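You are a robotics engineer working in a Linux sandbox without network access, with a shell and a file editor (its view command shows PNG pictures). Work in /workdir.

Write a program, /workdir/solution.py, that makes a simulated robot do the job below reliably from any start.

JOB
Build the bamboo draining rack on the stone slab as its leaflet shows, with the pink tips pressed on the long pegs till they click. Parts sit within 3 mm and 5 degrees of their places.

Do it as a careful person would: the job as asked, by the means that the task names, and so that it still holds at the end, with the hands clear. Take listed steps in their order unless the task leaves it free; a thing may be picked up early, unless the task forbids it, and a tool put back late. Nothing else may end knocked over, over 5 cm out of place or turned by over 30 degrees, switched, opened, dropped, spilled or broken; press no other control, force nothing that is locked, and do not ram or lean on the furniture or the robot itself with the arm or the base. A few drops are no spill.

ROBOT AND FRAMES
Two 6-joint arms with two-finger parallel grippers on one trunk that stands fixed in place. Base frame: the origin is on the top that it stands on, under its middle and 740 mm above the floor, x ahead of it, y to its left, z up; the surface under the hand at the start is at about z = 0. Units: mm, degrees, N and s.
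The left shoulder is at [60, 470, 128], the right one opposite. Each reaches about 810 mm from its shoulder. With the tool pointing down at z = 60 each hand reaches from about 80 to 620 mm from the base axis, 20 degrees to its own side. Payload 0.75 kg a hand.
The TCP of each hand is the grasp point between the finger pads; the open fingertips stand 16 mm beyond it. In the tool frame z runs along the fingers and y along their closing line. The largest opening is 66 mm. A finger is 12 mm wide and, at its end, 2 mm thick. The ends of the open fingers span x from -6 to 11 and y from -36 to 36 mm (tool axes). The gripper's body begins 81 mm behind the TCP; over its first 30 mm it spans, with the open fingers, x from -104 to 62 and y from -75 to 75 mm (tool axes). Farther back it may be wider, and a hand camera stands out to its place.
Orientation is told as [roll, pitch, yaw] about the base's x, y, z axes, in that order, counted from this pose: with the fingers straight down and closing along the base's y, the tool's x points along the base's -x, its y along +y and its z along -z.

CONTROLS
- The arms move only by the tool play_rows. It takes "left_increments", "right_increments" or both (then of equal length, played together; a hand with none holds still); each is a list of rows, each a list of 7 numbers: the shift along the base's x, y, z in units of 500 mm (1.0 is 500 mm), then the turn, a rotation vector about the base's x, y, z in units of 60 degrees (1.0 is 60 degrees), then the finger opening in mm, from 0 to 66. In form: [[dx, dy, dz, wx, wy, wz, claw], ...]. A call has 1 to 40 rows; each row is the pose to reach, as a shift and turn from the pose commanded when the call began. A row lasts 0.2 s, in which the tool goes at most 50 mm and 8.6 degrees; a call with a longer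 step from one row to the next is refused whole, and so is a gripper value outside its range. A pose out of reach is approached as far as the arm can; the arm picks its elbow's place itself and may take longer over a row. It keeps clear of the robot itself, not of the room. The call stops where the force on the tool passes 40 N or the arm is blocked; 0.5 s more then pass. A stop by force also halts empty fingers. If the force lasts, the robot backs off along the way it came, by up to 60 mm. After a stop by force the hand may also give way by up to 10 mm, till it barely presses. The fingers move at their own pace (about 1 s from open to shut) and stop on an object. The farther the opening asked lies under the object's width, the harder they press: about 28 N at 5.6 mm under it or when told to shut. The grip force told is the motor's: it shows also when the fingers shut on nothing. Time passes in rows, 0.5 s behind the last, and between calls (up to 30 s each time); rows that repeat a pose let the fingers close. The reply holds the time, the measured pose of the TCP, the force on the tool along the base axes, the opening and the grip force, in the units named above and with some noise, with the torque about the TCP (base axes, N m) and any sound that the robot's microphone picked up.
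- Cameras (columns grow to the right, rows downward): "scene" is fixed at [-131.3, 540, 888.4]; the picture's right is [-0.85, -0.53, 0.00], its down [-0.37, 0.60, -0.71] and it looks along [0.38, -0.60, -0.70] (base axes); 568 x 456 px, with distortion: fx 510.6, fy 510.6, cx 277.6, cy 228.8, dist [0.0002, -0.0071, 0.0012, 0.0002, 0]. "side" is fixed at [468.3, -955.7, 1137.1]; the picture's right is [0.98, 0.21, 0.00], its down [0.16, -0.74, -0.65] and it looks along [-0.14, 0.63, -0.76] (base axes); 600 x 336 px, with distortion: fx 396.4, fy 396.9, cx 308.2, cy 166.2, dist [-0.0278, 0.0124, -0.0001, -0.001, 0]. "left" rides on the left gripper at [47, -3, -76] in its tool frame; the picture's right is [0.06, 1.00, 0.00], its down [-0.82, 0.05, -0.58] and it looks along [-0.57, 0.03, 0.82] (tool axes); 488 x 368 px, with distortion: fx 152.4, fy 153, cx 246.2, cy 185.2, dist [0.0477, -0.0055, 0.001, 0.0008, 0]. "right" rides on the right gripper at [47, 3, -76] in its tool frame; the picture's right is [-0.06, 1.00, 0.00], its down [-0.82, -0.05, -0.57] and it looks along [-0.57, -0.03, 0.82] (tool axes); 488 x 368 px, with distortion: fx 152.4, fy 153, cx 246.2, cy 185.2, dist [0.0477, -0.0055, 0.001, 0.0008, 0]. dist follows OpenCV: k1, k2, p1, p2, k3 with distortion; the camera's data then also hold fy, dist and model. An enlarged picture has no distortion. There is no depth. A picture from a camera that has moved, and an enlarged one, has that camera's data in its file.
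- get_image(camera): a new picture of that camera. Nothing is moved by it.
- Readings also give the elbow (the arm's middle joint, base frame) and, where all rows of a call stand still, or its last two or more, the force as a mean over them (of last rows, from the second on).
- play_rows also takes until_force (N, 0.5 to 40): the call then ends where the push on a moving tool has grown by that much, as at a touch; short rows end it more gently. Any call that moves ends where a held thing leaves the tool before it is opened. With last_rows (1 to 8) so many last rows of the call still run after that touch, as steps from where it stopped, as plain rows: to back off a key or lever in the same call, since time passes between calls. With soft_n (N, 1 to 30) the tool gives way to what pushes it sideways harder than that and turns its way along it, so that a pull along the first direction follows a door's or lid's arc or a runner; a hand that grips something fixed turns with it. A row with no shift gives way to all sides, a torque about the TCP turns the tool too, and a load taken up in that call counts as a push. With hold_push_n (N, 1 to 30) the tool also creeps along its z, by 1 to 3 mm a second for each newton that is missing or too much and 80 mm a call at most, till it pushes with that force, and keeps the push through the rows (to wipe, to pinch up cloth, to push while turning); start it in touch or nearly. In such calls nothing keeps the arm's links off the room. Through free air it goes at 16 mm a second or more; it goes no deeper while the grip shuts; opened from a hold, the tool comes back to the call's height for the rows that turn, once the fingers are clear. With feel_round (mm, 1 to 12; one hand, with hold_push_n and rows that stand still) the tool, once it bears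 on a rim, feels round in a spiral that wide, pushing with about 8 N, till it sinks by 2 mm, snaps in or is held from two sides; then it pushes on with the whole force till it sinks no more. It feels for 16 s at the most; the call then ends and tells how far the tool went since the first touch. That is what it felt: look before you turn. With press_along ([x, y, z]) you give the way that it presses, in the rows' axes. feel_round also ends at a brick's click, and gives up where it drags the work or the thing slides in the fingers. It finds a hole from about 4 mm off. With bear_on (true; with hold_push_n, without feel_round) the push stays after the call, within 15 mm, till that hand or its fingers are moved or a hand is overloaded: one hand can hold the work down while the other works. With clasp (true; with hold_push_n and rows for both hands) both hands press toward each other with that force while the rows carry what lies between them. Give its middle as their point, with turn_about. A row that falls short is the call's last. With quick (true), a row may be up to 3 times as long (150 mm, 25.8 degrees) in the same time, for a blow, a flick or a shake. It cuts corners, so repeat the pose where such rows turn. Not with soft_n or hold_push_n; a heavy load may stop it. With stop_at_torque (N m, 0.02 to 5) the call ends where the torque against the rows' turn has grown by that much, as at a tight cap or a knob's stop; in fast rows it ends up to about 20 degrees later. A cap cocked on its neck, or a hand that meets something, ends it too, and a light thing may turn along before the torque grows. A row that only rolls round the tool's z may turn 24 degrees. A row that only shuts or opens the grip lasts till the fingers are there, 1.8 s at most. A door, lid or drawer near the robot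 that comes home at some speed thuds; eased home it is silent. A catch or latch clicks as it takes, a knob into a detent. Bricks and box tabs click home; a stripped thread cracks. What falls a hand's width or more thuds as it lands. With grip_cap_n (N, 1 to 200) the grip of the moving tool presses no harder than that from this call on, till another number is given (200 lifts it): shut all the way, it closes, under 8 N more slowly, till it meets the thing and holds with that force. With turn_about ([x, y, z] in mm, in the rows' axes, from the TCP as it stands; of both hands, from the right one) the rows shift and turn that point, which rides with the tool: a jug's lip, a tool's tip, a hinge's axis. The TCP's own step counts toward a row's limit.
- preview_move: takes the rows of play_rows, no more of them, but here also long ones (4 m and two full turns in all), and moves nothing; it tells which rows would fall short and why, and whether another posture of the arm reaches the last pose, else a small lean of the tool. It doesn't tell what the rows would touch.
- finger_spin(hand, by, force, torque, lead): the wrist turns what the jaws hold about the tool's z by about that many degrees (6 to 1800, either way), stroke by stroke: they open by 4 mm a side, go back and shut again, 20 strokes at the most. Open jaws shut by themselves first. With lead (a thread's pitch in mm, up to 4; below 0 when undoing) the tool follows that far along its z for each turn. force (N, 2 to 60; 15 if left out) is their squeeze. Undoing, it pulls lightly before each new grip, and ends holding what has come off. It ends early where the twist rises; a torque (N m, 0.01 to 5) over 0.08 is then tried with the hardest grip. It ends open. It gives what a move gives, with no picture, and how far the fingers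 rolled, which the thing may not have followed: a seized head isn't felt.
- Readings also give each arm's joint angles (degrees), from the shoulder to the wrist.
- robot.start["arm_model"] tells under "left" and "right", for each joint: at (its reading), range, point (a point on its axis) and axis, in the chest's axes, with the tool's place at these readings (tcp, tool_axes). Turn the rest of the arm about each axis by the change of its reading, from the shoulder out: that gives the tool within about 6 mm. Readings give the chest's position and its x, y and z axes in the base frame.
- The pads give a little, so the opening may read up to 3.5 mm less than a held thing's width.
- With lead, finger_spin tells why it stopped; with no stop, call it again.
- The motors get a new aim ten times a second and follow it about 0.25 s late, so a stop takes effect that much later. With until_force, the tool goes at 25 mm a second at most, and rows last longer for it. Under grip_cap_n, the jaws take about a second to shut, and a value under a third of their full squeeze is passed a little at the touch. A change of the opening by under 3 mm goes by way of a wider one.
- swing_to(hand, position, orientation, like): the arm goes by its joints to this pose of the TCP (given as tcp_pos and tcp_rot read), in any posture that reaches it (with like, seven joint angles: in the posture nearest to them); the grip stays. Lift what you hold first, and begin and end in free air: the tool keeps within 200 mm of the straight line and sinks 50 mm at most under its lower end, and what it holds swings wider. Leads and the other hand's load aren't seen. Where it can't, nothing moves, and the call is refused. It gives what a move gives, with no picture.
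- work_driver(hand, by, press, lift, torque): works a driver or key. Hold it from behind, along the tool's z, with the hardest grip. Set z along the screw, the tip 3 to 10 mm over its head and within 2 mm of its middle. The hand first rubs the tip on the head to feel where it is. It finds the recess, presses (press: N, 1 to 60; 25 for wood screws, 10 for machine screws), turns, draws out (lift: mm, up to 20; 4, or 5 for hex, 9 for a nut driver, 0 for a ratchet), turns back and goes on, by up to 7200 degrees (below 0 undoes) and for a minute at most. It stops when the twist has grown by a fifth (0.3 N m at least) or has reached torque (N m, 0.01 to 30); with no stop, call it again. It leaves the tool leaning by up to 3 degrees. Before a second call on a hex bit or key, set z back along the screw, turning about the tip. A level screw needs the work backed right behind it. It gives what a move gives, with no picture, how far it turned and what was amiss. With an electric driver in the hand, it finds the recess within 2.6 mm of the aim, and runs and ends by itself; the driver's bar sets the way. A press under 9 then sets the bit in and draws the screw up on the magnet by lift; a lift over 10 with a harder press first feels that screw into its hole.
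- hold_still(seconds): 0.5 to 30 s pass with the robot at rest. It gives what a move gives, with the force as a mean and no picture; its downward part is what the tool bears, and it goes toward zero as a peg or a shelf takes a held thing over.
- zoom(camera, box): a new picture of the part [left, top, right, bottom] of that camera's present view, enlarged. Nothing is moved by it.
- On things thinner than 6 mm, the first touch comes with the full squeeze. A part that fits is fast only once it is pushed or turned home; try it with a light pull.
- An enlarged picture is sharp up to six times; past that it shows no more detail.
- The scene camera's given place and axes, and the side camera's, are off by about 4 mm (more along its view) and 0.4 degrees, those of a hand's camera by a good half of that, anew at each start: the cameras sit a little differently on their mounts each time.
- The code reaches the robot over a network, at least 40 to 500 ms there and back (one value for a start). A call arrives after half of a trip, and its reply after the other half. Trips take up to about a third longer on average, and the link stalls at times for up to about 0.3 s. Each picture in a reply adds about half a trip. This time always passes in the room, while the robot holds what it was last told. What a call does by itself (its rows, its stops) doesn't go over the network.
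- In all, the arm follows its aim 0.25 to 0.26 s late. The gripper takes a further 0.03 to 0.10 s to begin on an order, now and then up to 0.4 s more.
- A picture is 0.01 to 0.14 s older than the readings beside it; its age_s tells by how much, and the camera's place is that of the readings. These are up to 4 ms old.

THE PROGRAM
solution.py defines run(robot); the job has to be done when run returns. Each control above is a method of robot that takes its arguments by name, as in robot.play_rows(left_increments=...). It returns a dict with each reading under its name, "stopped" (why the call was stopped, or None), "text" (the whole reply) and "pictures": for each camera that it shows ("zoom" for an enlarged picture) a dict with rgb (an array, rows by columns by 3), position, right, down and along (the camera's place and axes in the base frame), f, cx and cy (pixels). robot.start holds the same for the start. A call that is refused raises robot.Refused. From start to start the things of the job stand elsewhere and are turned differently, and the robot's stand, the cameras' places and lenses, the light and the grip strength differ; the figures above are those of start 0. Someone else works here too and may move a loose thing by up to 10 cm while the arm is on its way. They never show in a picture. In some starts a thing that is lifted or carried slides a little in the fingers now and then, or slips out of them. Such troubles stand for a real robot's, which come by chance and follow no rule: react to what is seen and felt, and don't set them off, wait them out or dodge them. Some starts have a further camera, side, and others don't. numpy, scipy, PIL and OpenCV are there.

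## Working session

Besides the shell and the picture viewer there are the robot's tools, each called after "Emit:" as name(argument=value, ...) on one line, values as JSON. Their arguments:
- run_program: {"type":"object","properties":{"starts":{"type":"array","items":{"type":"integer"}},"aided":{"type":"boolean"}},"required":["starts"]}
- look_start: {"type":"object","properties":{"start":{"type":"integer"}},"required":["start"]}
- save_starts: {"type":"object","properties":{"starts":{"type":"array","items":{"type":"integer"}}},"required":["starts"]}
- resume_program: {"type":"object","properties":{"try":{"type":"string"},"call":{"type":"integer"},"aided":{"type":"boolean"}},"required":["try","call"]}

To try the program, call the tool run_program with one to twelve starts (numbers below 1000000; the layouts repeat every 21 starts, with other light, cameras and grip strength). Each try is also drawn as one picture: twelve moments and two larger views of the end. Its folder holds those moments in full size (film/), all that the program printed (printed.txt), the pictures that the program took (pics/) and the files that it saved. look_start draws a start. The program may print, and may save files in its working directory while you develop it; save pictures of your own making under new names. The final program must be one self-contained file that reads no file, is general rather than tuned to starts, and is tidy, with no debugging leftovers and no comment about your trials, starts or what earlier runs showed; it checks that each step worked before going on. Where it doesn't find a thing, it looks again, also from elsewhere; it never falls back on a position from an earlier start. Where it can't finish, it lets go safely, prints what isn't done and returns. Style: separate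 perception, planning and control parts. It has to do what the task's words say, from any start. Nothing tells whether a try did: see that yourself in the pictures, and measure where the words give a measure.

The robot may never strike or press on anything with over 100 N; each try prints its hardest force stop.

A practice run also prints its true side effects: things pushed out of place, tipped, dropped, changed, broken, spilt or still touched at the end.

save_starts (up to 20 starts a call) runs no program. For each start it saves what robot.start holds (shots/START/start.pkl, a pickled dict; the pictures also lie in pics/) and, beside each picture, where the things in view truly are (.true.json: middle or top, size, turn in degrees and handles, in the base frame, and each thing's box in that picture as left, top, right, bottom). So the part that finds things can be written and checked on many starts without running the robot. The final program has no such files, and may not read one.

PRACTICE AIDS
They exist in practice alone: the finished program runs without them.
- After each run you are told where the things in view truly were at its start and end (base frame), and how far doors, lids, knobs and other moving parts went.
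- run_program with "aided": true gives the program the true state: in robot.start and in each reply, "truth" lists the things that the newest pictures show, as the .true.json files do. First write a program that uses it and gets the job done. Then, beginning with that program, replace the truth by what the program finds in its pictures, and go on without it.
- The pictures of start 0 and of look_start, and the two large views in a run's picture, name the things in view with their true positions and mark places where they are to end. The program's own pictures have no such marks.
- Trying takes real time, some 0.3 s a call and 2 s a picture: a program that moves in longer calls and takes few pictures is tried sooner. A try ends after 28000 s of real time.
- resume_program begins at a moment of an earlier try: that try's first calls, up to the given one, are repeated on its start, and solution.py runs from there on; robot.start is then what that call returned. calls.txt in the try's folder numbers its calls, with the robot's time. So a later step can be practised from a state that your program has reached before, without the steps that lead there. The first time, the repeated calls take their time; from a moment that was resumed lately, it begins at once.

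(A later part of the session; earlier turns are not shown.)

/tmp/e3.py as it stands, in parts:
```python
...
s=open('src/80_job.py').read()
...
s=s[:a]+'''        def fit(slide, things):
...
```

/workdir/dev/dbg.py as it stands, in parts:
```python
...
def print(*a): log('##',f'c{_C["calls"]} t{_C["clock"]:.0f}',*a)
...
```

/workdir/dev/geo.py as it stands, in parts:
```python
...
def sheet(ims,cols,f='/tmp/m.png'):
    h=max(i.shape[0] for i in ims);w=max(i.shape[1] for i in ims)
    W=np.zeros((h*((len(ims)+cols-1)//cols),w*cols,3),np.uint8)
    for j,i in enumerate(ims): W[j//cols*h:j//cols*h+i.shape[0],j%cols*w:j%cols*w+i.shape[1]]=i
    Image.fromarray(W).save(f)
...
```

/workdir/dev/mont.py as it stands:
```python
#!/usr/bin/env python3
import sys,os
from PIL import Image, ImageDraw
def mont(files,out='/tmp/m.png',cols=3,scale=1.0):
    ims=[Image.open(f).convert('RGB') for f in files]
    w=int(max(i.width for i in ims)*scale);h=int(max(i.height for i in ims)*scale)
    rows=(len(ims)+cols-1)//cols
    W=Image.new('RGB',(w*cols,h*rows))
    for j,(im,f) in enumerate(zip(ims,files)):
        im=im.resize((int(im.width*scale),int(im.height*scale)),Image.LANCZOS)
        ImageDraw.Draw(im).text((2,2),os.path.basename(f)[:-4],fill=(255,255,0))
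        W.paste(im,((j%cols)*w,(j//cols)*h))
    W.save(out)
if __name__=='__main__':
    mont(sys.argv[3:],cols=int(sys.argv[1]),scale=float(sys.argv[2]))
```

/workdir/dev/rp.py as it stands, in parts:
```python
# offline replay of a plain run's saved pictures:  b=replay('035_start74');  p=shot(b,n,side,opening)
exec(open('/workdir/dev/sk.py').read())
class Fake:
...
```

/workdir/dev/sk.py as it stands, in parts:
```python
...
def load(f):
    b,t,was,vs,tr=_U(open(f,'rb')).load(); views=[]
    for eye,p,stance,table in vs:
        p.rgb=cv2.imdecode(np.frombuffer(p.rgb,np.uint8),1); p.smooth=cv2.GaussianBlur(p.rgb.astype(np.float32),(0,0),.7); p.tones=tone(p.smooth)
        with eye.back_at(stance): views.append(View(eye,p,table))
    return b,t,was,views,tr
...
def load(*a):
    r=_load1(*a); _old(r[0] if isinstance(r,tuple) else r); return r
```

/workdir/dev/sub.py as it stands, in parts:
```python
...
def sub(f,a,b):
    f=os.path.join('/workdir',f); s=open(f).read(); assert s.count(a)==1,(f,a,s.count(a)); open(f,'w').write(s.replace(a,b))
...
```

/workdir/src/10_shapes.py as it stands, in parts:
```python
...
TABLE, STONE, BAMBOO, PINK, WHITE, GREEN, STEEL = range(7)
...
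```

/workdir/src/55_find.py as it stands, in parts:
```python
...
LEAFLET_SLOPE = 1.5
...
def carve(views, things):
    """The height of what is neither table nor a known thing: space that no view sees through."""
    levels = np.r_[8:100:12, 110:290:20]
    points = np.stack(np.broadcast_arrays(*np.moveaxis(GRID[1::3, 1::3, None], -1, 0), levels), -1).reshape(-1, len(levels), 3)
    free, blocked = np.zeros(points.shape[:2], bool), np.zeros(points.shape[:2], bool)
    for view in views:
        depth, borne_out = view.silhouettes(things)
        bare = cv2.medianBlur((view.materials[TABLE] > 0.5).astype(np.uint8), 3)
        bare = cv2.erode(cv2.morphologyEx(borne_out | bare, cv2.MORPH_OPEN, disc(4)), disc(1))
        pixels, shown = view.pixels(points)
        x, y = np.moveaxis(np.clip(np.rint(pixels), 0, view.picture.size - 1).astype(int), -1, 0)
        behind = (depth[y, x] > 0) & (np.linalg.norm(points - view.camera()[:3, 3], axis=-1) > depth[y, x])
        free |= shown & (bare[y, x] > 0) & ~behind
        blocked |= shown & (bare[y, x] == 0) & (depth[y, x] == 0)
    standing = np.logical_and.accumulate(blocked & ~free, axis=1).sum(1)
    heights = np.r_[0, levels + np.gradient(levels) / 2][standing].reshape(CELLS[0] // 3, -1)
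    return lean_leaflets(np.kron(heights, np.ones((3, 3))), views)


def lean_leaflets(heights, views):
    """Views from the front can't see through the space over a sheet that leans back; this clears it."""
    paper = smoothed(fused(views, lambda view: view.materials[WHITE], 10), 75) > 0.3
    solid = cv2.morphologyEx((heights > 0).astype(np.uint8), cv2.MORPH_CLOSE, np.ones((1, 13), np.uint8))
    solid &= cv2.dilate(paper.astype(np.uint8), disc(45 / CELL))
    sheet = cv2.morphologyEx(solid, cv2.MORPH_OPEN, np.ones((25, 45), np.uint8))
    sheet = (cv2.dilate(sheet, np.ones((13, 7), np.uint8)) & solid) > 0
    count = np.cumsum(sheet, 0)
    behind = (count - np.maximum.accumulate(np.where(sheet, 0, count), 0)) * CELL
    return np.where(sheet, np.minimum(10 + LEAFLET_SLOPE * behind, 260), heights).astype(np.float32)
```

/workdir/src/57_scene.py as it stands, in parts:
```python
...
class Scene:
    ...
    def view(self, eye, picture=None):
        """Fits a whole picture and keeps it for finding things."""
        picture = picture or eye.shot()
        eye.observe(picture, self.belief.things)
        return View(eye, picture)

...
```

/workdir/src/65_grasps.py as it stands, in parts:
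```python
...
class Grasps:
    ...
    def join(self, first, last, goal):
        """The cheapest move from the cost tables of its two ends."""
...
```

```bash
cd /workdir; cat > /tmp/cx.py <<'E'
exec(open('/workdir/dev/sk.py').read())
ims=[]
for k in sys.argv[1:]:
    b,_,_,views,_=load(f'/workdir/dev/sv/{k}.pkl')
    out=[]
    for v in views:
        t=v.materials[TABLE]>.5; s=v.picture.smooth
        out.append('%3d/%2d'%(np.median(s[t].max(1)) if t.any() else 0,100*(s[t].max(1)>251).mean() if t.any() else 0))
    print(k,' '.join(out))
    for vs in (views,views[:13]):
        h=carve(vs,b.belief.things)
        im=np.ascontiguousarray(cv2.applyColorMap(np.clip(h,0,255).astype(np.uint8),cv2.COLORMAP_JET)[::-1,::-1,::-1][:290]); cv2.putText(im,k,(4,16),0,.6,(255,255,255)); ims.append(cv2.resize(im,None,fx=.75,fy=.75))
sheet(ims,4)
E
python3 /tmp/cx.py 95 96 97 98 99 100 101 102 103 104
```

```text
95 135/ 0 165/ 0 177/ 0 161/ 0 156/ 0 144/ 0 138/ 0 141/ 0 140/ 0 135/ 0 147/ 0 165/ 0 146/ 0 149/ 0 140/ 0
96  99/ 0 113/ 0 109/ 0 100/ 0 106/ 0  94/ 0 101/ 0  95/ 0 123/ 0 122/ 0 146/ 0 146/ 0 139/ 0 132/ 0  97/ 0
97  94/ 0  95/ 0 105/ 0 109/ 0  99/ 0  91/ 0  90/ 0  92/ 0 115/ 0 113/ 0 116/ 0 128/ 0 133/ 0 129/ 0 123/ 0
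98 146/ 0 144/ 0 136/ 0 142/ 0 136/ 0 119/ 0 135/ 0 138/ 0 136/ 0 137/ 0 153/ 0 154/ 0 148/ 0 254/64 127/ 0
99 143/ 0 152/ 0 161/ 0 145/ 0 151/ 0 144/ 0 144/ 0 142/ 0 140/ 0 125/ 0 140/ 0 144/ 0 147/ 0 126/ 0 126/ 0
100 108/ 0 113/ 0 125/ 0 114/ 0 111/ 0 102/ 0  98/ 0 116/ 0  99/ 0 107/ 0 119/ 0 125/ 0 119/ 0 135/ 0 113/ 0
101 110/ 0 129/ 0 141/ 0 124/ 0 123/ 0 125/ 0 123/ 0 122/ 0 121/ 0 106/ 0 109/ 0 123/ 0 107/ 0 102/ 0 100/ 0
102 100/ 0 130/ 0 131/ 0 120/ 0 128/ 0 105/ 0 117/ 0 111/ 0 131/ 0 116/ 0 138/ 0 145/ 0 142/ 0 111/ 0 111/ 0
103 136/ 0 148/ 0 162/ 0 138/ 0 126/ 0 129/ 0 135/ 0 128/ 0 128/ 0 111/ 0 122/ 0 141/ 0 140/ 0 137/ 0 113/ 0
104 103/ 0 113/ 0 133/ 0 110/ 0 118/ 0 100/ 0 123/ 0 112/ 0 102/ 0  98/ 0 114/ 0 123/ 0 125/ 0 116/ 0 110/ 0
```

View /tmp/m.png

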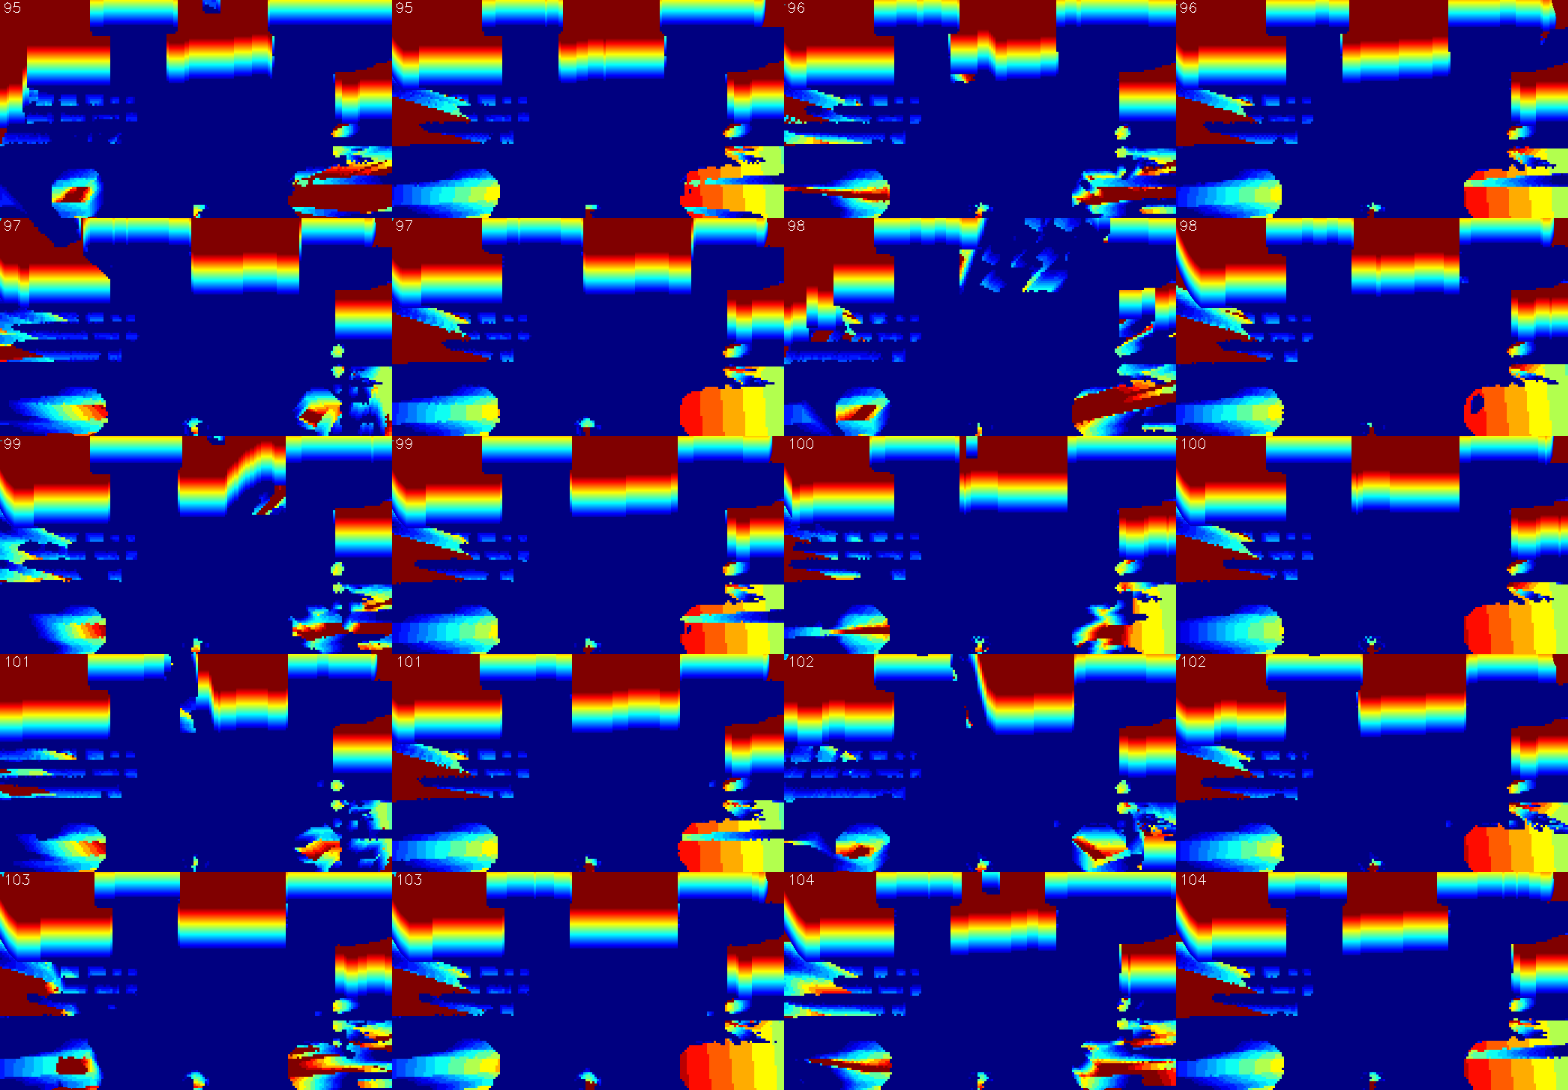

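```bash
cd /workdir; cat > /tmp/s.py <<'E'
exec(open('/workdir/dev/sub.py').read())
sub('55_find','''    return lean_leaflets(np.kron(heights, np.ones((3, 3))), views)


def lean_leaflets(heights, views):
    """Views from the front can't see through the space over a sheet that leans back; this clears it."""
''','''    return np.kron(heights, np.ones((3, 3)))


def leaflets(heights, views):
    """The heights of the sheets that lean back, over which views from the front can't see through."""
''')
sub('55_find','''    return np.where(sheet, np.minimum(10 + LEAFLET_SLOPE * behind, 260), heights).astype(np.float32)''','''    return np.minimum(10 + LEAFLET_SLOPE * behind, 260) * sheet


def strangers_in(views, things):
    """The height of what is neither table nor a known thing; only the hands' cameras tell paper from the table well."""
    near = [view for view in views if view.eye.on_hand]
    sheets = leaflets(carve(near, things), near)
    return np.where(sheets > 0, sheets, carve(views, things)).astype(np.float32)''')
E
cat dev/sub.py; cat src/50_eyes.py; grep -n "carve" src/*
```

```text
import os
def sub(f,a,b):
    f=os.path.join('/workdir',f); s=open(f).read(); assert s.count(a)==1,(f,a,s.count(a)); open(f,'w').write(s.replace(a,b))
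def between(f,a,b,new):
    f=os.path.join('/workdir',f); s=open(f).read(); i=s.index(a); j=s.index(b,i); open(f,'w').write(s[:i]+new+s[j:])
# ======================================================================== perception: cameras

# A finger's outline as its hand's camera sees it, in tool axes, with y counted from the pad.
FINGER = np.array([(-27.3, 7.2, -56.7), (-1.1, -0.25, 14.6), (9.1, -0.1, 15.15), (19.4, 28.8, -42.2),
                   (24.5, 31.5, -42.5), (23.5, 32.5, -49), (21.3, 32, -54.6), (19, 28, -59.7), (5, 52, -75),
                   (-18, 52, -84), (-18, 6, -75)])
FINGERTIP_X, FINGERTIP_Z, WIDE_OPEN = 4.0, 15.2, 66.0


def finger_outline(opening, side):
    return FINGER * (1, side, 1) + (0, side * opening / 2, 0)


class Eye:
    """A camera that stands fixed in the room."""

    def __init__(self, robot, belief, name, parent=None):
        self.robot, self.belief, self.name = robot, belief, name
        self.wide = Picture(robot.start["pictures"][name])
        self.node = self.mount(parent)

    def mount(self, parent):
        return self.belief.add(Node(self.wide.told), spread((3, 3, 6), 0.4))

    def stance(self):
        """What it takes, besides the calibration, to tell later where the camera is now."""
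        return None

    def camera_at(self, stance):
        return self.node.pose()

    def stand_at(self, stance):
        pass

    @contextmanager
    def back_at(self, stance):
        """Lets a picture be fitted that was taken with the camera elsewhere."""
        now = self.stance()
        self.stand_at(stance)
        yield
        self.stand_at(now)

    def pixels(self, points):
        seen = carry(inverse(self.node.pose()), points)
        return self.wide.project(seen[seen[:, 2] > 10])

    def box_round(self, points, most):
        """The part of the view that holds the points, enlarged by no more than `most`; None for all of it."""
        pixels, size = self.pixels(points), self.wide.size
        if not len(pixels):
            return None
        low, high = np.clip(pixels.min(0) - 6, 0, size), np.clip(pixels.max(0) + 6, 0, size)
        half = size / 2 * max(np.max((high - low) / size), 1 / most)
        if half[0] > 0.42 * size[0]:
            return None
        middle = np.clip((low + high) / 2, half, size - half)
        return [int(round(v)) for v in np.r_[middle - half, middle + half]]

    def shot(self, box=None):
        if box is None:
            return Picture(self.robot.get_image(camera=self.name)["pictures"][self.name])
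        return Picture(self.robot.zoom(camera=self.name, box=box)["pictures"]["zoom"])

    def observe(self, picture, things):
        return self.belief.observe(picture, self.node, list(things))


class HandEye(Eye):
    """The camera on a gripper, with the filter's nodes for that arm's true pose."""

    SLACK = spread(0.35, 0.08)

    def __init__(self, robot, belief, name, chain, read):
        self.linkage = belief.add(Linkage(chain, read), Linkage.SIGMA)
        self.hand = belief.add(Node(np.eye(4), self.linkage), self.SLACK)
        self.read, self.opening, self.readings = read, robot.start[name + "_grip_width"], 1
        super().__init__(robot, belief, name, self.hand)

    def mount(self, parent):
        self.told = inverse(self.read) @ self.wide.told
        return self.belief.add(Node(self.told, parent), spread((1.3, 1.3, 3.5), 0.3))

    def stance(self):
        return self.linkage.q

    def camera_at(self, stance):
        return self.linkage.tool_at(stance) @ self.hand.value @ self.node.value

    def stand_at(self, q):
        """The farther the hand went, the more its unmodelled error has changed."""
        way = to_twist(inverse(self.linkage.chain.tool(self.linkage.q)) @ self.linkage.chain.tool(q))
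        self.belief.fade(self.hand, np.exp(-np.linalg.norm(way * (1, 1, 1, 150, 150, 150)) / 150), self.SLACK)
        self.linkage.stand_at(q)

    def follow(self, read, opening):
        self.read, self.opening = read, opening
        self.stand_at(self.linkage.chain.joints(read))

    def shot(self, box=None):
        picture = super().shot(box)
        self.readings += 1
        drift = to_twist(inverse(self.read @ self.told) @ picture.told)
        self.told = self.told @ from_twist(np.clip(drift, -spread(0.4, 0.15), spread(0.4, 0.15)) / self.readings)
        self.linkage.stand_at(self.linkage.chain.joints(picture.told @ inverse(self.told)))
        self.hide_fingers(picture)
        return picture

    def hide_fingers(self, picture):
        to_camera, steps = inverse(self.node.value), np.linspace(0, 1, 4, endpoint=False)[:, None, None]
        for side in (-1, 1):
            corners = finger_outline(self.opening, side)
            outline = (corners + steps * (np.roll(corners, -1, 0) - corners)).transpose(1, 0, 2).reshape(-1, 3)
            pixels = np.clip(picture.project(carry(to_camera, outline)), -9000, 9000)
            cv2.fillPoly(picture.hidden, [np.rint(pixels).astype(np.int32)], 1)
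        picture.hidden[max(0, int(picture.centre[1] + 0.95 * picture.focal[1])):] = 1
        margin = 2 * int(1.5 + picture.focal[0] / 130) + 1
        picture.hidden = cv2.dilate(picture.hidden, np.ones((margin, margin), np.uint8))

    def fingertip_edges(self, picture, side):
        """Points on a fingertip's outline in camera axes, their pixels and outward normals."""
        corners = carry(inverse(self.node.value), finger_outline(WIDE_OPEN, side))
        points, normals = [], []
        for first, shares in enumerate((np.linspace(0.65, 0.98, 12), np.linspace(0.15, 0.85, 6), np.linspace(0.05, 0.5, 12))):
            points.append(corners[first] + shares[:, None] * (corners[first + 1] - corners[first]))
            along = unit(np.diff(picture.project(points[-1][[0, -1]]), axis=0))[0]
            normals.append(np.tile(side * np.array([along[1], -along[0]]), (len(shares), 1)))
        return np.vstack(points), np.vstack(normals)

    def calibrate(self):
        """Corrects the camera's mount by the outlines of the wide open fingertips; True if they were made out."""
        corners = np.vstack([finger_outline(WIDE_OPEN, side)[1:3] for side in (-1, 1)])
        picture = self.shot(self.box_round(carry(self.hand.pose(), corners * (3, 1.4, 1)), 3))
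        level, rows, misses = picture.tones[..., 0].copy(), [], []
        shifts = np.mgrid[-22:23, -22:23].reshape(2, -1).T
        across = np.arange(-3, 3.1, 0.25)
        for side in (-1, 1):
            points, normals = self.fingertip_edges(picture, side)
            pixels, slopes = picture.slopes(points)
            outer, inner = (Picture.sample(level, pixels + shifts[:, None] + s * normals) for s in (1.5, -1.5))
            shift = shifts[np.argmax(np.minimum(outer - inner, 0.3).sum(1))]
            line = (pixels + shift)[:, None] + across[:, None] * normals[:, None]
            rise = np.diff(Picture.sample(picture.smooth.mean(2), line), axis=1)
            weight = np.maximum(rise, 0) ** 2 + 1e-9
            clear = (rise.sum(1) > 35) & np.all((pixels + shift > 4) & (pixels + shift < picture.size - 5), 1)
            if min(part.sum() for part in np.split(clear, (12, 18))) < 3:
                return False
            slope = np.einsum("ni,nij->nj", normals, slopes)
            rows.append(-np.c_[slope, np.cross(points, slope)][clear])
            misses.append((normals @ shift + weight @ (across[1:] - 0.125) / weight.sum(1))[clear])
        rows, misses = np.vstack(rows), np.concatenate(misses)
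        rest = misses - rows @ np.linalg.lstsq(rows, misses, rcond=None)[0]
        if np.percentile(np.abs(rest), 80) > 0.6:
            return False
        full = np.zeros((len(rows), len(self.belief.cov)))
        full[:, self.node.span] = rows
        self.belief.measure(full, misses, np.hypot(1.5, 5 * rest))
        return True


src/55_find.py:236:def carve(views, things):
src/80_job.py:101:            self.scene.strangers = carve(views, self.belief.things)
src/80_job.py:107:        self.scene.strangers = carve(views, self.belief.things)
```

```bash
cd /workdir; cat src/70_arm.py; grep -n "class Thing" -A42 src/40_belief.py; grep -n -i "tip" src/10_shapes.py
```

```text
# ======================================================================== control: one arm

FRICTION = np.array([0.27, 0.7, -0.6, 0.7, 0.3, 0.45]) * DEG
STIFFNESS = np.array([100e3, 245e3, 210e3, 200e3, 75e3, 100e3])
ROW_SHIFT, ROW_TURN, MOST_ROWS = 45.0, 8.0 * DEG, 40


class Trouble(Exception):
    """A step didn't work out."""


def reading(reply, side):
    rotation = Rotation.from_euler("xyz", reply[side + "_tcp_rot"], degrees=True).as_matrix()
    return pose(reply[side + "_tcp_pos"], rotation @ TOOL_DOWN)


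def shaking(sizes):
    """Joint offsets that swing to and fro across the friction band, so that the joints follow their aim."""
    return (np.asarray(sizes) * (-1.0) ** np.arange(len(sizes))[::-1])[:, None] * FRICTION


class Sag:
    """Learns how far each joint's command has to lie from its aim: a small offset and a part due to weight."""

    def __init__(self, chain):
        self.chain = chain
        self.value = np.tile([0, -0.14 * DEG], (6, 1))
        self.cov = np.tile(np.diag(np.square([0.08 * DEG, 0.04 * DEG])), (6, 1, 1))

    def features(self, q):
        return np.c_[np.ones(6), self.chain.weights(q)]

    def at(self, q):
        return np.sum(self.value * self.features(q), 1)

    def learn(self, q, miss):
        features = self.features(q)
        lever = np.einsum("jab,jb->ja", self.cov, features)
        gain = lever / (np.sum(lever * features, 1) + (0.11 * DEG) ** 2)[:, None]
        self.value += gain * np.clip(miss, -0.4 * DEG, 0.4 * DEG)[:, None]
        self.cov -= gain[:, :, None] * lever[:, None, :]
        self.cov[:, 0, 0] += (0.015 * DEG) ** 2


class Arm:
    """Drives one soft arm to true poses."""

    SETTLE = np.linspace(1.7, 0.5, 10)

    def __init__(self, robot, belief, side):
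        self.robot, self.side = robot, side
        self.chain = Chain(robot.start["arm_model"][side], np.array(robot.start["chest position"]))
        self.command = reading(robot.start, side)
        self.eye = HandEye(robot, belief, side, self.chain, self.command)
        self.hand, self.linkage, self.sag = self.eye.hand, self.eye.linkage, Sag(self.chain)
        self.reply, self.grip, self.held, self.setbacks = robot.start, WIDE_OPEN, None, 0
        self.aim, self.trim, self.clicked = self.linkage.q, np.zeros(6), False

    def tool(self):
        return self.hand.pose()

    def width(self):
        return self.reply[self.side + "_grip_width"]

    def lost_hold(self):
        return self.held is not None and self.width() < girth(self.held.shape, inverse(self.held.value)) - 5

    def joints_for(self, tool):
        return self.linkage.joints_for(tool @ inverse(self.hand.value))

    def tool_at(self, q):
        return self.linkage.tool_at(q) @ self.hand.value

    def command_for(self, q):
        return self.chain.tool(q + self.sag.at(q))

    def bearing(self, point, force):
        """The joint offsets that make the arm push with a force at a point."""
        return self.chain.twists(self.linkage.q).T @ np.r_[force, np.cross(point, force)] / STIFFNESS

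    def commands_for(self, joints):
        """The poses to command for these joint readings, with further ones between those that lie far apart."""
        commands, last = [], self.chain.joints(self.command)
        for aim in joints:
            q = aim + self.sag.at(aim) + self.trim
            step = to_twist(inverse(self.chain.tool(last)) @ self.chain.tool(q))
            count = int(max(np.linalg.norm(step[:3]) / ROW_SHIFT, np.linalg.norm(step[3:]) / ROW_TURN) * 1.1) + 1
            commands += [self.chain.tool(last + (q - last) * (i + 1) / count) for i in range(count)]
            last = q
        return commands

    def rows_to(self, commands):
        """Rows for the given poses, with the turn counted on past half a round."""
        rows, turned = [], np.zeros(3)
        for command in commands:
            short = turn_of(command[:3, :3] @ self.command[:3, :3].T)
            turned = min(short, short - 2 * np.pi * unit(short), key=lambda way: np.linalg.norm(way - turned))
            rows.append(np.r_[(command[:3, 3] - self.command[:3, 3]) / 500, turned / (60 * DEG), self.grip].tolist())
        return rows

    def reaches(self, tool):
        """Asks the robot whether it would go all the way down to a true pose, with a little to spare."""
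        above = [self.joints_for(attainable(self.chain, tool, height)) for height in range(124, 39, -12)]
        last = [self.joints_for(raised(tool, height)) for height in range(24, -5, -4)] + shaking([1.8] * 8)
        lead = self.commands_for(above[:1])
        rows = self.rows_to(lead[::-(len(lead) // 20 + 1)][::-1] + [self.command_for(q) for q in above[1:] + list(last)])
        try:
            short = self.robot.preview_move(**{self.side + "_increments": rows}).get(self.side + " hand would fall short")
        except self.robot.Refused:
            return True
        return all(int(row) < len(rows) - 10 for row in re.findall(r"\d+", str(short).split("(")[0]))

    def send(self, control, command, **arguments):
        """Makes one call that is to end with the given pose commanded, and takes in the reply."""
        try:
            self.reply = control(**arguments)
        except self.robot.Refused as refusal:
            raise Trouble(f"a move of the {self.side} arm was refused: {refusal}") from refusal
        self.command = command
        self.clicked |= any(sound in self.reply["text"] for sound in ("snap", "click"))
        self.eye.follow(reading(self.reply, self.side), self.width())
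        if self.reply["stopped"]:
            raise Trouble(f"the {self.side} arm was stopped: {self.reply['stopped']}")
        if self.lost_hold():
            raise Trouble(f"the {self.held.kind} has slipped out of the fingers")
        if "out of reach" in self.reply["text"]:
            raise Trouble(f"the {self.side} arm fell short on its way")

    def play(self, joints):
        """Commands these joint readings, one a row."""
        joints = np.clip(joints, *(self.chain.limits + (2 * DEG, -2 * DEG)).T)
        commands, self.aim = self.commands_for(joints), joints[-1]
        while commands:
            rows = list(itertools.takewhile(lambda row: np.linalg.norm(row[3:6]) * 60 < 160, self.rows_to(commands[:MOST_ROWS])))
            self.send(self.robot.play_rows, commands[len(rows) - 1], **{self.side + "_increments": rows})
            commands = commands[len(rows):]

    def anchor(self, q):
        """Sets the command outright: rows only add to it, so a stop or a shortfall leaves it unknown."""
        self.command, self.aim, self.trim = self.command_for(q), q, np.zeros(6)
        angles = Rotation.from_matrix(self.command[:3, :3] @ TOOL_DOWN).as_euler("xyz", degrees=True)
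        self.send(self.robot.swing_to, self.command, hand=self.side, position=self.command[:3, 3].tolist(),
                  orientation=angles.tolist(), like=self.reply[self.side + "_joint angles"])

    def follow(self, tools):
        """Goes through true poses in free air."""
        self.play([self.joints_for(tool) for tool in tools])
        if np.linalg.norm((self.tool() - self.tool_at(self.aim))[:3, 3]) > 18:
            raise Trouble(f"the {self.side} arm fell short of its aim")
        self.anchor(self.aim)

    def glide(self, tool, step=8.0, settle=True):
        """A short, straight move with the friction shaken out on the way; to settle, the shaking dies down slowly."""
        start = self.tool()
        twist = to_twist(inverse(start) @ tool)
        count = int(max(np.linalg.norm(twist[:3]) / step, np.linalg.norm(twist[3:]) / (3 * DEG))) + 1
        joints = [self.joints_for(start @ from_twist(twist * (i + 1) / count)) for i in range(count)]
        sizes = np.r_[np.full(count, 1.5), self.SETTLE[:len(self.SETTLE) * settle], 0]
        self.play(np.array(joints + [joints[-1]] * (len(sizes) - count)) + shaking(sizes))
        if settle and np.abs(self.aim - self.linkage.q).max() < 0.8 * DEG:
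            self.sag.learn(self.aim, self.aim - self.linkage.q)

    def correct(self):
        """Offsets the commands of the joints that stay well off their aims, till the arm next travels."""
        miss = self.aim - self.linkage.q
        self.trim += np.where(np.abs(miss) > 0.2 * DEG, 0.6 * np.clip(miss, -0.8 * DEG, 0.8 * DEG), 0)

        self.grip = float(opening)
        self.play([self.aim] * 3)

    def relax(self):
        """Takes the push out of the joints."""
        self.play([self.linkage.q] * 2)

    def draw_out(self, height):
        """Rises slowly and without strain, so that the held part doesn't jam in a hole."""
        self.relax()
        self.glide(raised(self.tool(), height), 2.5, settle=False)
27:class Thing(Node):
28-    def __init__(self, kind, value, parent=None):
29-        super().__init__(value, parent)
30-        self.kind, self.shape = kind, SHAPES[kind]
31-        self.built = self.astray = self.awkward = self.doubtful = False
32-        self.haunts = []
33-
34-    def middle(self):
35-        return carry(self.pose(), self.shape.middle)
36-
37-    def top(self):
38-        """The point over its middle that is as high as the thing reaches."""
39-        return self.middle() + UP * (np.abs(self.pose()[2, :3]) @ self.shape.size) / 2
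40-
41-    def upright(self):
42-        """Whether it stands on its foot, on the table or in a seat."""
43-        return self.parent is not None or bool(self.value[2, 2] > np.cos(4 * DEG) and self.value[2, 3] < 4)
44-
45-
46-class Linkage(Node):
47-    """An arm's true tool pose from its read one, by the errors of its stand, its joints' zeros and their sag."""
48-
49-    size = 15
50-    SIGMA = np.r_[spread(1.0, 0.15), np.array([0.4, 0.8, 0.8, 1.5, 1.5, 2.5, 0.06, 0.15, 0.25]) * DEG]
51-
52-    def __init__(self, chain, read):
53-        super().__init__(np.r_[np.zeros(14), 0.45 * DEG])
54-        self.chain = chain
55-        self.stand_at(chain.joints(read))
56-
57-    def stand_at(self, q):
58-        self.q, self.effect = q, self.effect_at(q)
59-
60-    def effect_at(self, q):
61-        return np.c_[np.eye(6), np.diag(self.chain.weights(q))[:, (1, 2, 4)]]
62-
63-    def stand(self):
64-        foot = pose(self.chain.shoulder)
65-        return foot @ from_twist(self.value[:6]) @ inverse(foot)
66-
67-    def pose(self):
68-        return self.stand() @ self.chain.tool(self.q + self.effect @ self.value[6:])
69-
156:TIP_RADIUS, TIP_HEIGHT = 8.5, 18.5
223:def tip_shape():
225:    shape.add_turned(0, 0, [(TIP_RADIUS, 0, 0.5), (TIP_RADIUS, TIP_HEIGHT - 4, 0.5), (4.5, TIP_HEIGHT, 0.5)])
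239:          "tip": tip_shape(), "cup": cup_shape()}
```

```bash
cd /workdir; sed -i "s/sub('55_find'/sub('src\/55_find.py'/; s/if view.eye.on_hand/if isinstance(view.eye, HandEye)/" /tmp/s.py; python3 /tmp/s.py; sed -i 's/self.scene.strangers = carve(views/self.scene.strangers = strangers_in(views/' src/80_job.py; cat dev/lib.py | head -30; sed -i 's/h=carve(/h=strangers_in(/' /tmp/cv.py; python3 /tmp/cv.py 95 96 97 98 99 100 101 102 104; python3 /tmp/pl.py 043_start103 622 650; cat runs/043_start103/printed.txt | head -40
```

```text
import os; os.environ['OMP_NUM_THREADS']='1'; os.environ['OPENBLAS_NUM_THREADS']='1'
import sys,json,glob,pickle,time,numpy as np,cv2
from PIL import Image
for _f in sorted(glob.glob('/workdir/src/*.py')): exec(compile(open(_f).read(),_f,'exec'))
np.set_printoptions(precision=2,suppress=True,linewidth=170)
def rd(r,side): return pose(r[side+'_tcp_pos'],Rotation.from_euler('xyz',r[side+'_tcp_rot'],degrees=True).as_matrix()@TOOL_DOWN)
def sheet(ims,cols,f='/tmp/m.png'):
    h=max(i.shape[0] for i in ims);w=max(i.shape[1] for i in ims)
    W=np.zeros((h*((len(ims)+cols-1)//cols),w*cols,3),np.uint8)
    for j,i in enumerate(ims): W[j//cols*h:j//cols*h+i.shape[0],j%cols*w:j%cols*w+i.shape[1]]=i
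    Image.fromarray(W).save(f)
def plot(series,f='/tmp/m.png',w=1500,h=150):
    ims=[]
    for name,ys in series:
        ys=[np.asarray(y,float) for y in ys]; lo=min(np.nanmin(y) for y in ys); hi=max(np.nanmax(y) for y in ys)+1e-9
        im=np.full((h,w,3),255,np.uint8); cv2.rectangle(im,(0,0),(w-1,h-1),(0,0,0))
        Y=lambda v:int(h-8-(v-lo)/(hi-lo)*(h-16))
        if lo<0<hi: cv2.line(im,(0,Y(0)),(w,Y(0)),(200,200,200))
        for y,c in zip(ys,[(0,0,255),(255,0,0),(0,160,0),(200,0,200),(0,170,170),(120,120,0)]):
            pts=[(int(10+i*(w-20)/max(1,len(y)-1)),Y(v)) for i,v in enumerate(y) if np.isfinite(v)]
            for a,b in zip(pts,pts[1:]): cv2.line(im,a,b,c,1,cv2.LINE_AA)
            for a in pts: cv2.circle(im,a,2,c,-1)
        cv2.putText(im,f'{name} [{lo:.2f},{hi:.2f}]',(4,14),0,.5,(0,0,0)); ims.append(im)
    sheet(ims,1,f)
def truth(k):
    th={}
    for f in glob.glob(f'/workdir/shots/{k}/pics/*.true.json'):
        for t in json.load(open(f))['things']: th[(t['name'],tuple(t['centre']))]=t
    return truth_of(th.values())
def truth_of(things):
628r[258,-457,294] 629z 630z 631z 634r[354,-457,322] 635z 636z 637z 640r[322,-539,344] 641z 642z 643z 646r[271,-456,284] 647z 650r[354,-454,321]
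setback: the left arm was stopped: stopped in row 9 (left hand): the held thing left the tool; the commanded pose is now the measured one
setback: the left arm was stopped: stopped in row 9 (left hand): the held thing left the tool; the commanded pose is now the measured one
setback: the right arm was stopped: stopped in row 14 (right hand): the held thing left the tool; the commanded pose is now the measured one
setback: the tip isn't where it was
setback: the tip isn't where it was
setback: the tip isn't where it was
setback: the tip isn't where it was
setback: the tip isn't where it was
setback: the tip isn't where it was
setback: the tip isn't where it was
setback: the tip isn't where it was
setback: the tip isn't where it was
setback: the tip isn't where it was
setback: the tip isn't where it was
setback: the tip isn't where it was
setback: too many setbacks with a tip; giving up
not in place: 1 x tip, 4 x short peg, 1 x cup
```

View /tmp/m.png

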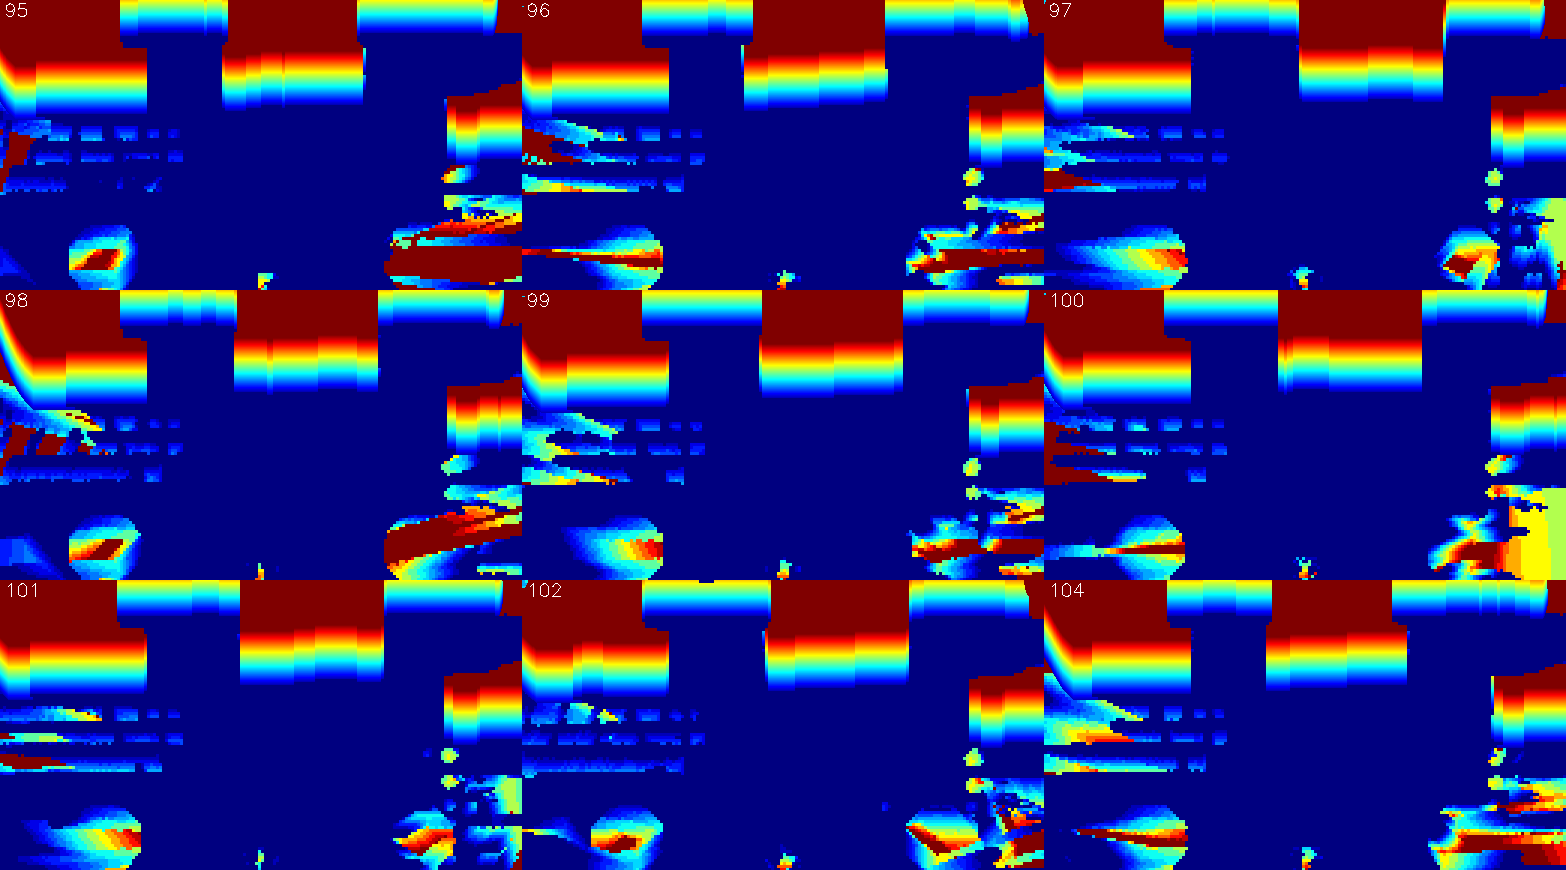

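```bash
cd /workdir; sed -n 1,152p src/10_shapes.py; sed -n 220,240p src/10_shapes.py; cd runs/043_start103/pics; python3 /workdir/dev/mont.py 4 0.8 630_*.png 631_*.png 636_*.png 637_*.png 642_*.png 643_*.png 647_*.png 711_*.png
```

```text
# ======================================================================== perception: shapes

def tone(rgb):
    """Brightness and two hues on a log scale, so that exposure and colour cast only shift them."""
    logs = np.log(np.asarray(rgb, np.float32) + 10)
    return logs @ np.array([[1 / 6, 1, -0.7], [1 / 6, 0, 1.4], [1 / 6, -1, -0.7]], np.float32)


TABLE, STONE, BAMBOO, PINK, WHITE, GREEN, STEEL = range(7)
TONES = tone([(150, 152, 155), (88, 90, 94), (205, 152, 85), (210, 145, 140), (215, 212, 208),
              (58, 68, 64), (150, 150, 150)])


class Shape:
    """A rigid part as boxes and upright cones, with points along the edges that it can show."""

    STEP = 1.5

    def __init__(self, material):
        self.material = material
        self.boxes, self.cones, self.holes, self.rows = [], [], [], []

    def add_box(self, low, high):
        self.boxes.append((low, high))

    def add_point(self, corner, along, face, other, fillet):
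        """A point of the edge, rounded by the fillet, between two faces with the given normals."""
        face, other = np.array(face, float), np.array(other, float)
        self.rows.append(np.r_[corner - fillet * (face + other) / (1 + face @ other), along, face, other, fillet, 0])

    def add_line(self, start, end, face, other, fillet, margin=1.0):
        start, end = np.array(start, float), np.array(end, float)
        along = unit(end - start)
        for s in np.arange(margin + self.STEP / 2, np.linalg.norm(end - start) - margin, self.STEP):
            self.add_point(start + s * along, along, face, other, fillet)

    def add_ring(self, x, y, z, radius, face=(0, 1), other=(0, 1), fillet=0.0):
        """A circular edge; the normals of its faces are given as (outward, upward)."""
        count = int(max(12, 2 * np.pi * radius / self.STEP))
        for angle in np.arange(count) * 2 * np.pi / count:
            out = np.array([np.cos(angle), np.sin(angle), 0])
            self.add_point(out * radius + (x, y, z), np.cross(UP, out), out * face[0] + UP * face[1],
                           out * other[0] + UP * other[1], fillet)

    def add_hole(self, x, y, z, radius, through=1e4):
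        self.holes.append((x, y, z, radius, through))
        self.add_ring(x, y, z, radius)

    def add_turned(self, x, y, profile, material=None):
        """A turned solid from its profile of (radius, height, fillet), bottom first."""
        normals = [(0, -1)]
        for (r0, z0, f0), (r1, z1, f1) in zip(profile, profile[1:]):
            normals.append(unit(np.array([z1 - z0, r0 - r1], float)))
            if z1 > z0:
                self.cones.append((x, y, r0, z0, r1, z1, self.material if material is None else material))
            if z1 > z0 and r0 == r1:
                for z in np.arange(z0 + f0 + self.STEP / 2, z1 - f1, self.STEP):
                    self.rows += [np.r_[x, y, z, UP, np.zeros(6), r0, side] for side in (-1, 1)]
        for (radius, z, fillet), face, other in zip(profile, normals, normals[1:] + [(0, 1)]):
            self.add_ring(x, y, z, radius, face, other, fillet)

    def add_prism(self, outline, half_width, fillet):
        """The edges of an anticlockwise outline in x and z, drawn out along y."""
        corners = np.array([(x, 0, z) for x, z in outline], float)
        across = np.array([0.0, 1.0, 0.0])
        for before, here, after in zip(np.roll(corners, 1, 0), corners, np.roll(corners, -1, 0)):
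            face, last = unit(np.cross(across, after - here)), unit(np.cross(across, here - before))
            for side in (-across, across):
                self.add_line(here + side * half_width, after + side * half_width, face, side, fillet)
            if last @ (after - here) < 0:
                self.add_line(here - across * half_width, here + across * half_width, face, last, fillet)

    def add_block(self, half_length, half_width, height, fillet):
        self.add_box((-half_length, -half_width, 0), (half_length, half_width, height))
        self.add_prism([(-half_length, 0), (half_length, 0), (half_length, height), (-half_length, height)],
                       half_width, fillet)

    def finish(self):
        self.rows = np.array(self.rows)
        self.rank = (np.arange(len(self.rows)) * 0.381966) % 1
        self.fillet = np.where(self.rows[:, 13] == 0, self.rows[:, 12], 0)
        self.boxes = np.array(self.boxes, float).reshape(-1, 2, 3)
        corners = [c for box in self.boxes for c in box]
        for x, y, r0, z0, r1, z1, _ in self.cones:
            corners += [(x - max(r0, r1), y - max(r0, r1), z0), (x + max(r0, r1), y + max(r0, r1), z1)]
        self.low, self.high = np.min(corners, 0), np.max(corners, 0)
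        self.round = not len(self.boxes)
        low, high = (self.low, self.high) if self.round else (self.boxes[:, 0].min(0), self.boxes[:, 1].max(0))
        self.middle, self.size = (low + high) / 2, high - low
        return self

    def edges(self, eye):
        """Edge points and their tangents as seen from the eye, in the part's frame, and which show both faces."""
        centre, along, face, other = (self.rows[:, i:i + 3] for i in (0, 3, 6, 9))
        radius, side = self.rows[:, 12:13], self.rows[:, 13:14]
        sight = eye - centre
        normal, outward = unit(np.cross(along, sight)), unit(face + other)
        normal *= np.where(side != 0, side, np.sign(np.sum(normal * outward, 1, keepdims=True)))
        both = (np.sum(face * sight, 1) > 0) & (np.sum(other * sight, 1) > 0)
        normal[both] = outward[both]
        return centre + radius * normal, along, both & (np.sum(face * other, 1) < 0.99)

    @staticmethod
    def enter(low, high, eye, rays):
        """Which rays meet a box, at what distance and through the face of which axis."""
        a, b = (low - eye) / rays, (high - eye) / rays
        near, far = np.minimum(a, b), np.maximum(a, b)
        first = np.maximum(np.maximum(near[:, 0], near[:, 1]), near[:, 2])
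        last = np.minimum(np.minimum(far[:, 0], far[:, 1]), far[:, 2])
        return (first < last) & (last > 0), first, near

    def cast(self, eye, rays):
        """For each ray: distance to the first hit, the normal there (none in a hole) and the material."""
        depth = np.full(len(rays), np.inf)
        normal = np.zeros((len(rays), 3))
        material = np.full(len(rays), self.material)
        for low, high in self.boxes:
            meets, first, near = self.enter(low, high, eye, rays)
            hit = np.flatnonzero(meets & (first < depth))
            depth[hit], normal[hit] = first[hit], -np.eye(3)[near[hit].argmax(1)] * np.sign(rays[hit])
        for x, y, r0, z0, r1, z1, stuff in self.cones:
            origin = eye - (x, y, z0)
            slope = (r1 - r0) / (z1 - z0)
            base = r0 + slope * origin[2]
            a = rays[:, 0] ** 2 + rays[:, 1] ** 2 - (slope * rays[:, 2]) ** 2
            b = rays[:, :2] @ origin[:2] - base * slope * rays[:, 2]
            square = b * b - a * (origin[:2] @ origin[:2] - base * base)
            wall = (-b - np.sqrt(np.abs(square))) / np.where(np.abs(a) < 1e-12, 1e-12, a)
            height = origin[2] + wall * rays[:, 2]
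            hit = (square > 0) & (height > 0) & (height < z1 - z0) & (wall > 0) & (wall < depth)
            outward = unit(origin[:2] + wall[hit, None] * rays[hit, :2])
            depth[hit], material[hit] = wall[hit], stuff
            normal[hit] = unit(np.c_[outward, np.full(len(outward), -slope)])
            for level, radius, sign in ((z1 - z0, r1, 1), (0, r0, -1)):
                lid = (level - origin[2]) / rays[:, 2]
                inside = np.sum((origin[:2] + lid[:, None] * rays[:, :2]) ** 2, 1) < radius ** 2
                hit = inside & (lid > 0) & (lid < depth)
                depth[hit], normal[hit], material[hit] = lid[hit], UP * sign, stuff
        hit = np.flatnonzero(np.isfinite(depth))
        points = eye + depth[hit, None] * rays[hit]
        for x, y, z, radius, through in self.holes:
            inside = (np.hypot(points[:, 0] - x, points[:, 1] - y) < radius) & (np.abs(points[:, 2] - z) < 0.1)
            normal[hit[inside]] = 0
            leave = points[inside] - rays[hit[inside]] / rays[hit[inside], 2:] * through
            depth[hit[inside][np.hypot(leave[:, 0] - x, leave[:, 1] - y) < radius]] = np.inf
        return depth, normal, material


SLAB_TOP, PIN_HEIGHT, PIN_X, GAUGE = 14.0, 8.0, 112.5, 50.0
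RAIL_HEIGHT, NOTCH_FLOOR, NOTCHES, DOWEL_X, DOWEL_HEIGHT = 24.0, 16.0, (-135.0, -90.0, -45.0, 0.0), 95.0, 13.0
BAR_HEIGHT, BAR_LAP, PLATE_HEIGHT = 20.0, 6.0, 14.0
    return shape.finish()


def tip_shape():
    shape = Shape(PINK)
    shape.add_turned(0, 0, [(TIP_RADIUS, 0, 0.5), (TIP_RADIUS, TIP_HEIGHT - 4, 0.5), (4.5, TIP_HEIGHT, 0.5)])
    shape.add_hole(0, 0, 0, 4.6)
    return shape.finish()


def cup_shape():
    shape = Shape(WHITE)
    shape.add_turned(0, 0, [(CUP_RADIUS, 0, 2), (CUP_RADIUS, CUP_HEIGHT, 0.6)])
    shape.add_hole(0, 0, CUP_HEIGHT, 18)
    return shape.finish()


SHAPES = {"slab": slab_shape(), "rail": rail_shape(), "bar": bar_shape(), "plate": plate_shape(),
          "long peg": peg_shape(LONG_PEG), "short peg": peg_shape(SHORT_PEG), "holder": holder_shape(),
          "tip": tip_shape(), "cup": cup_shape()}
```

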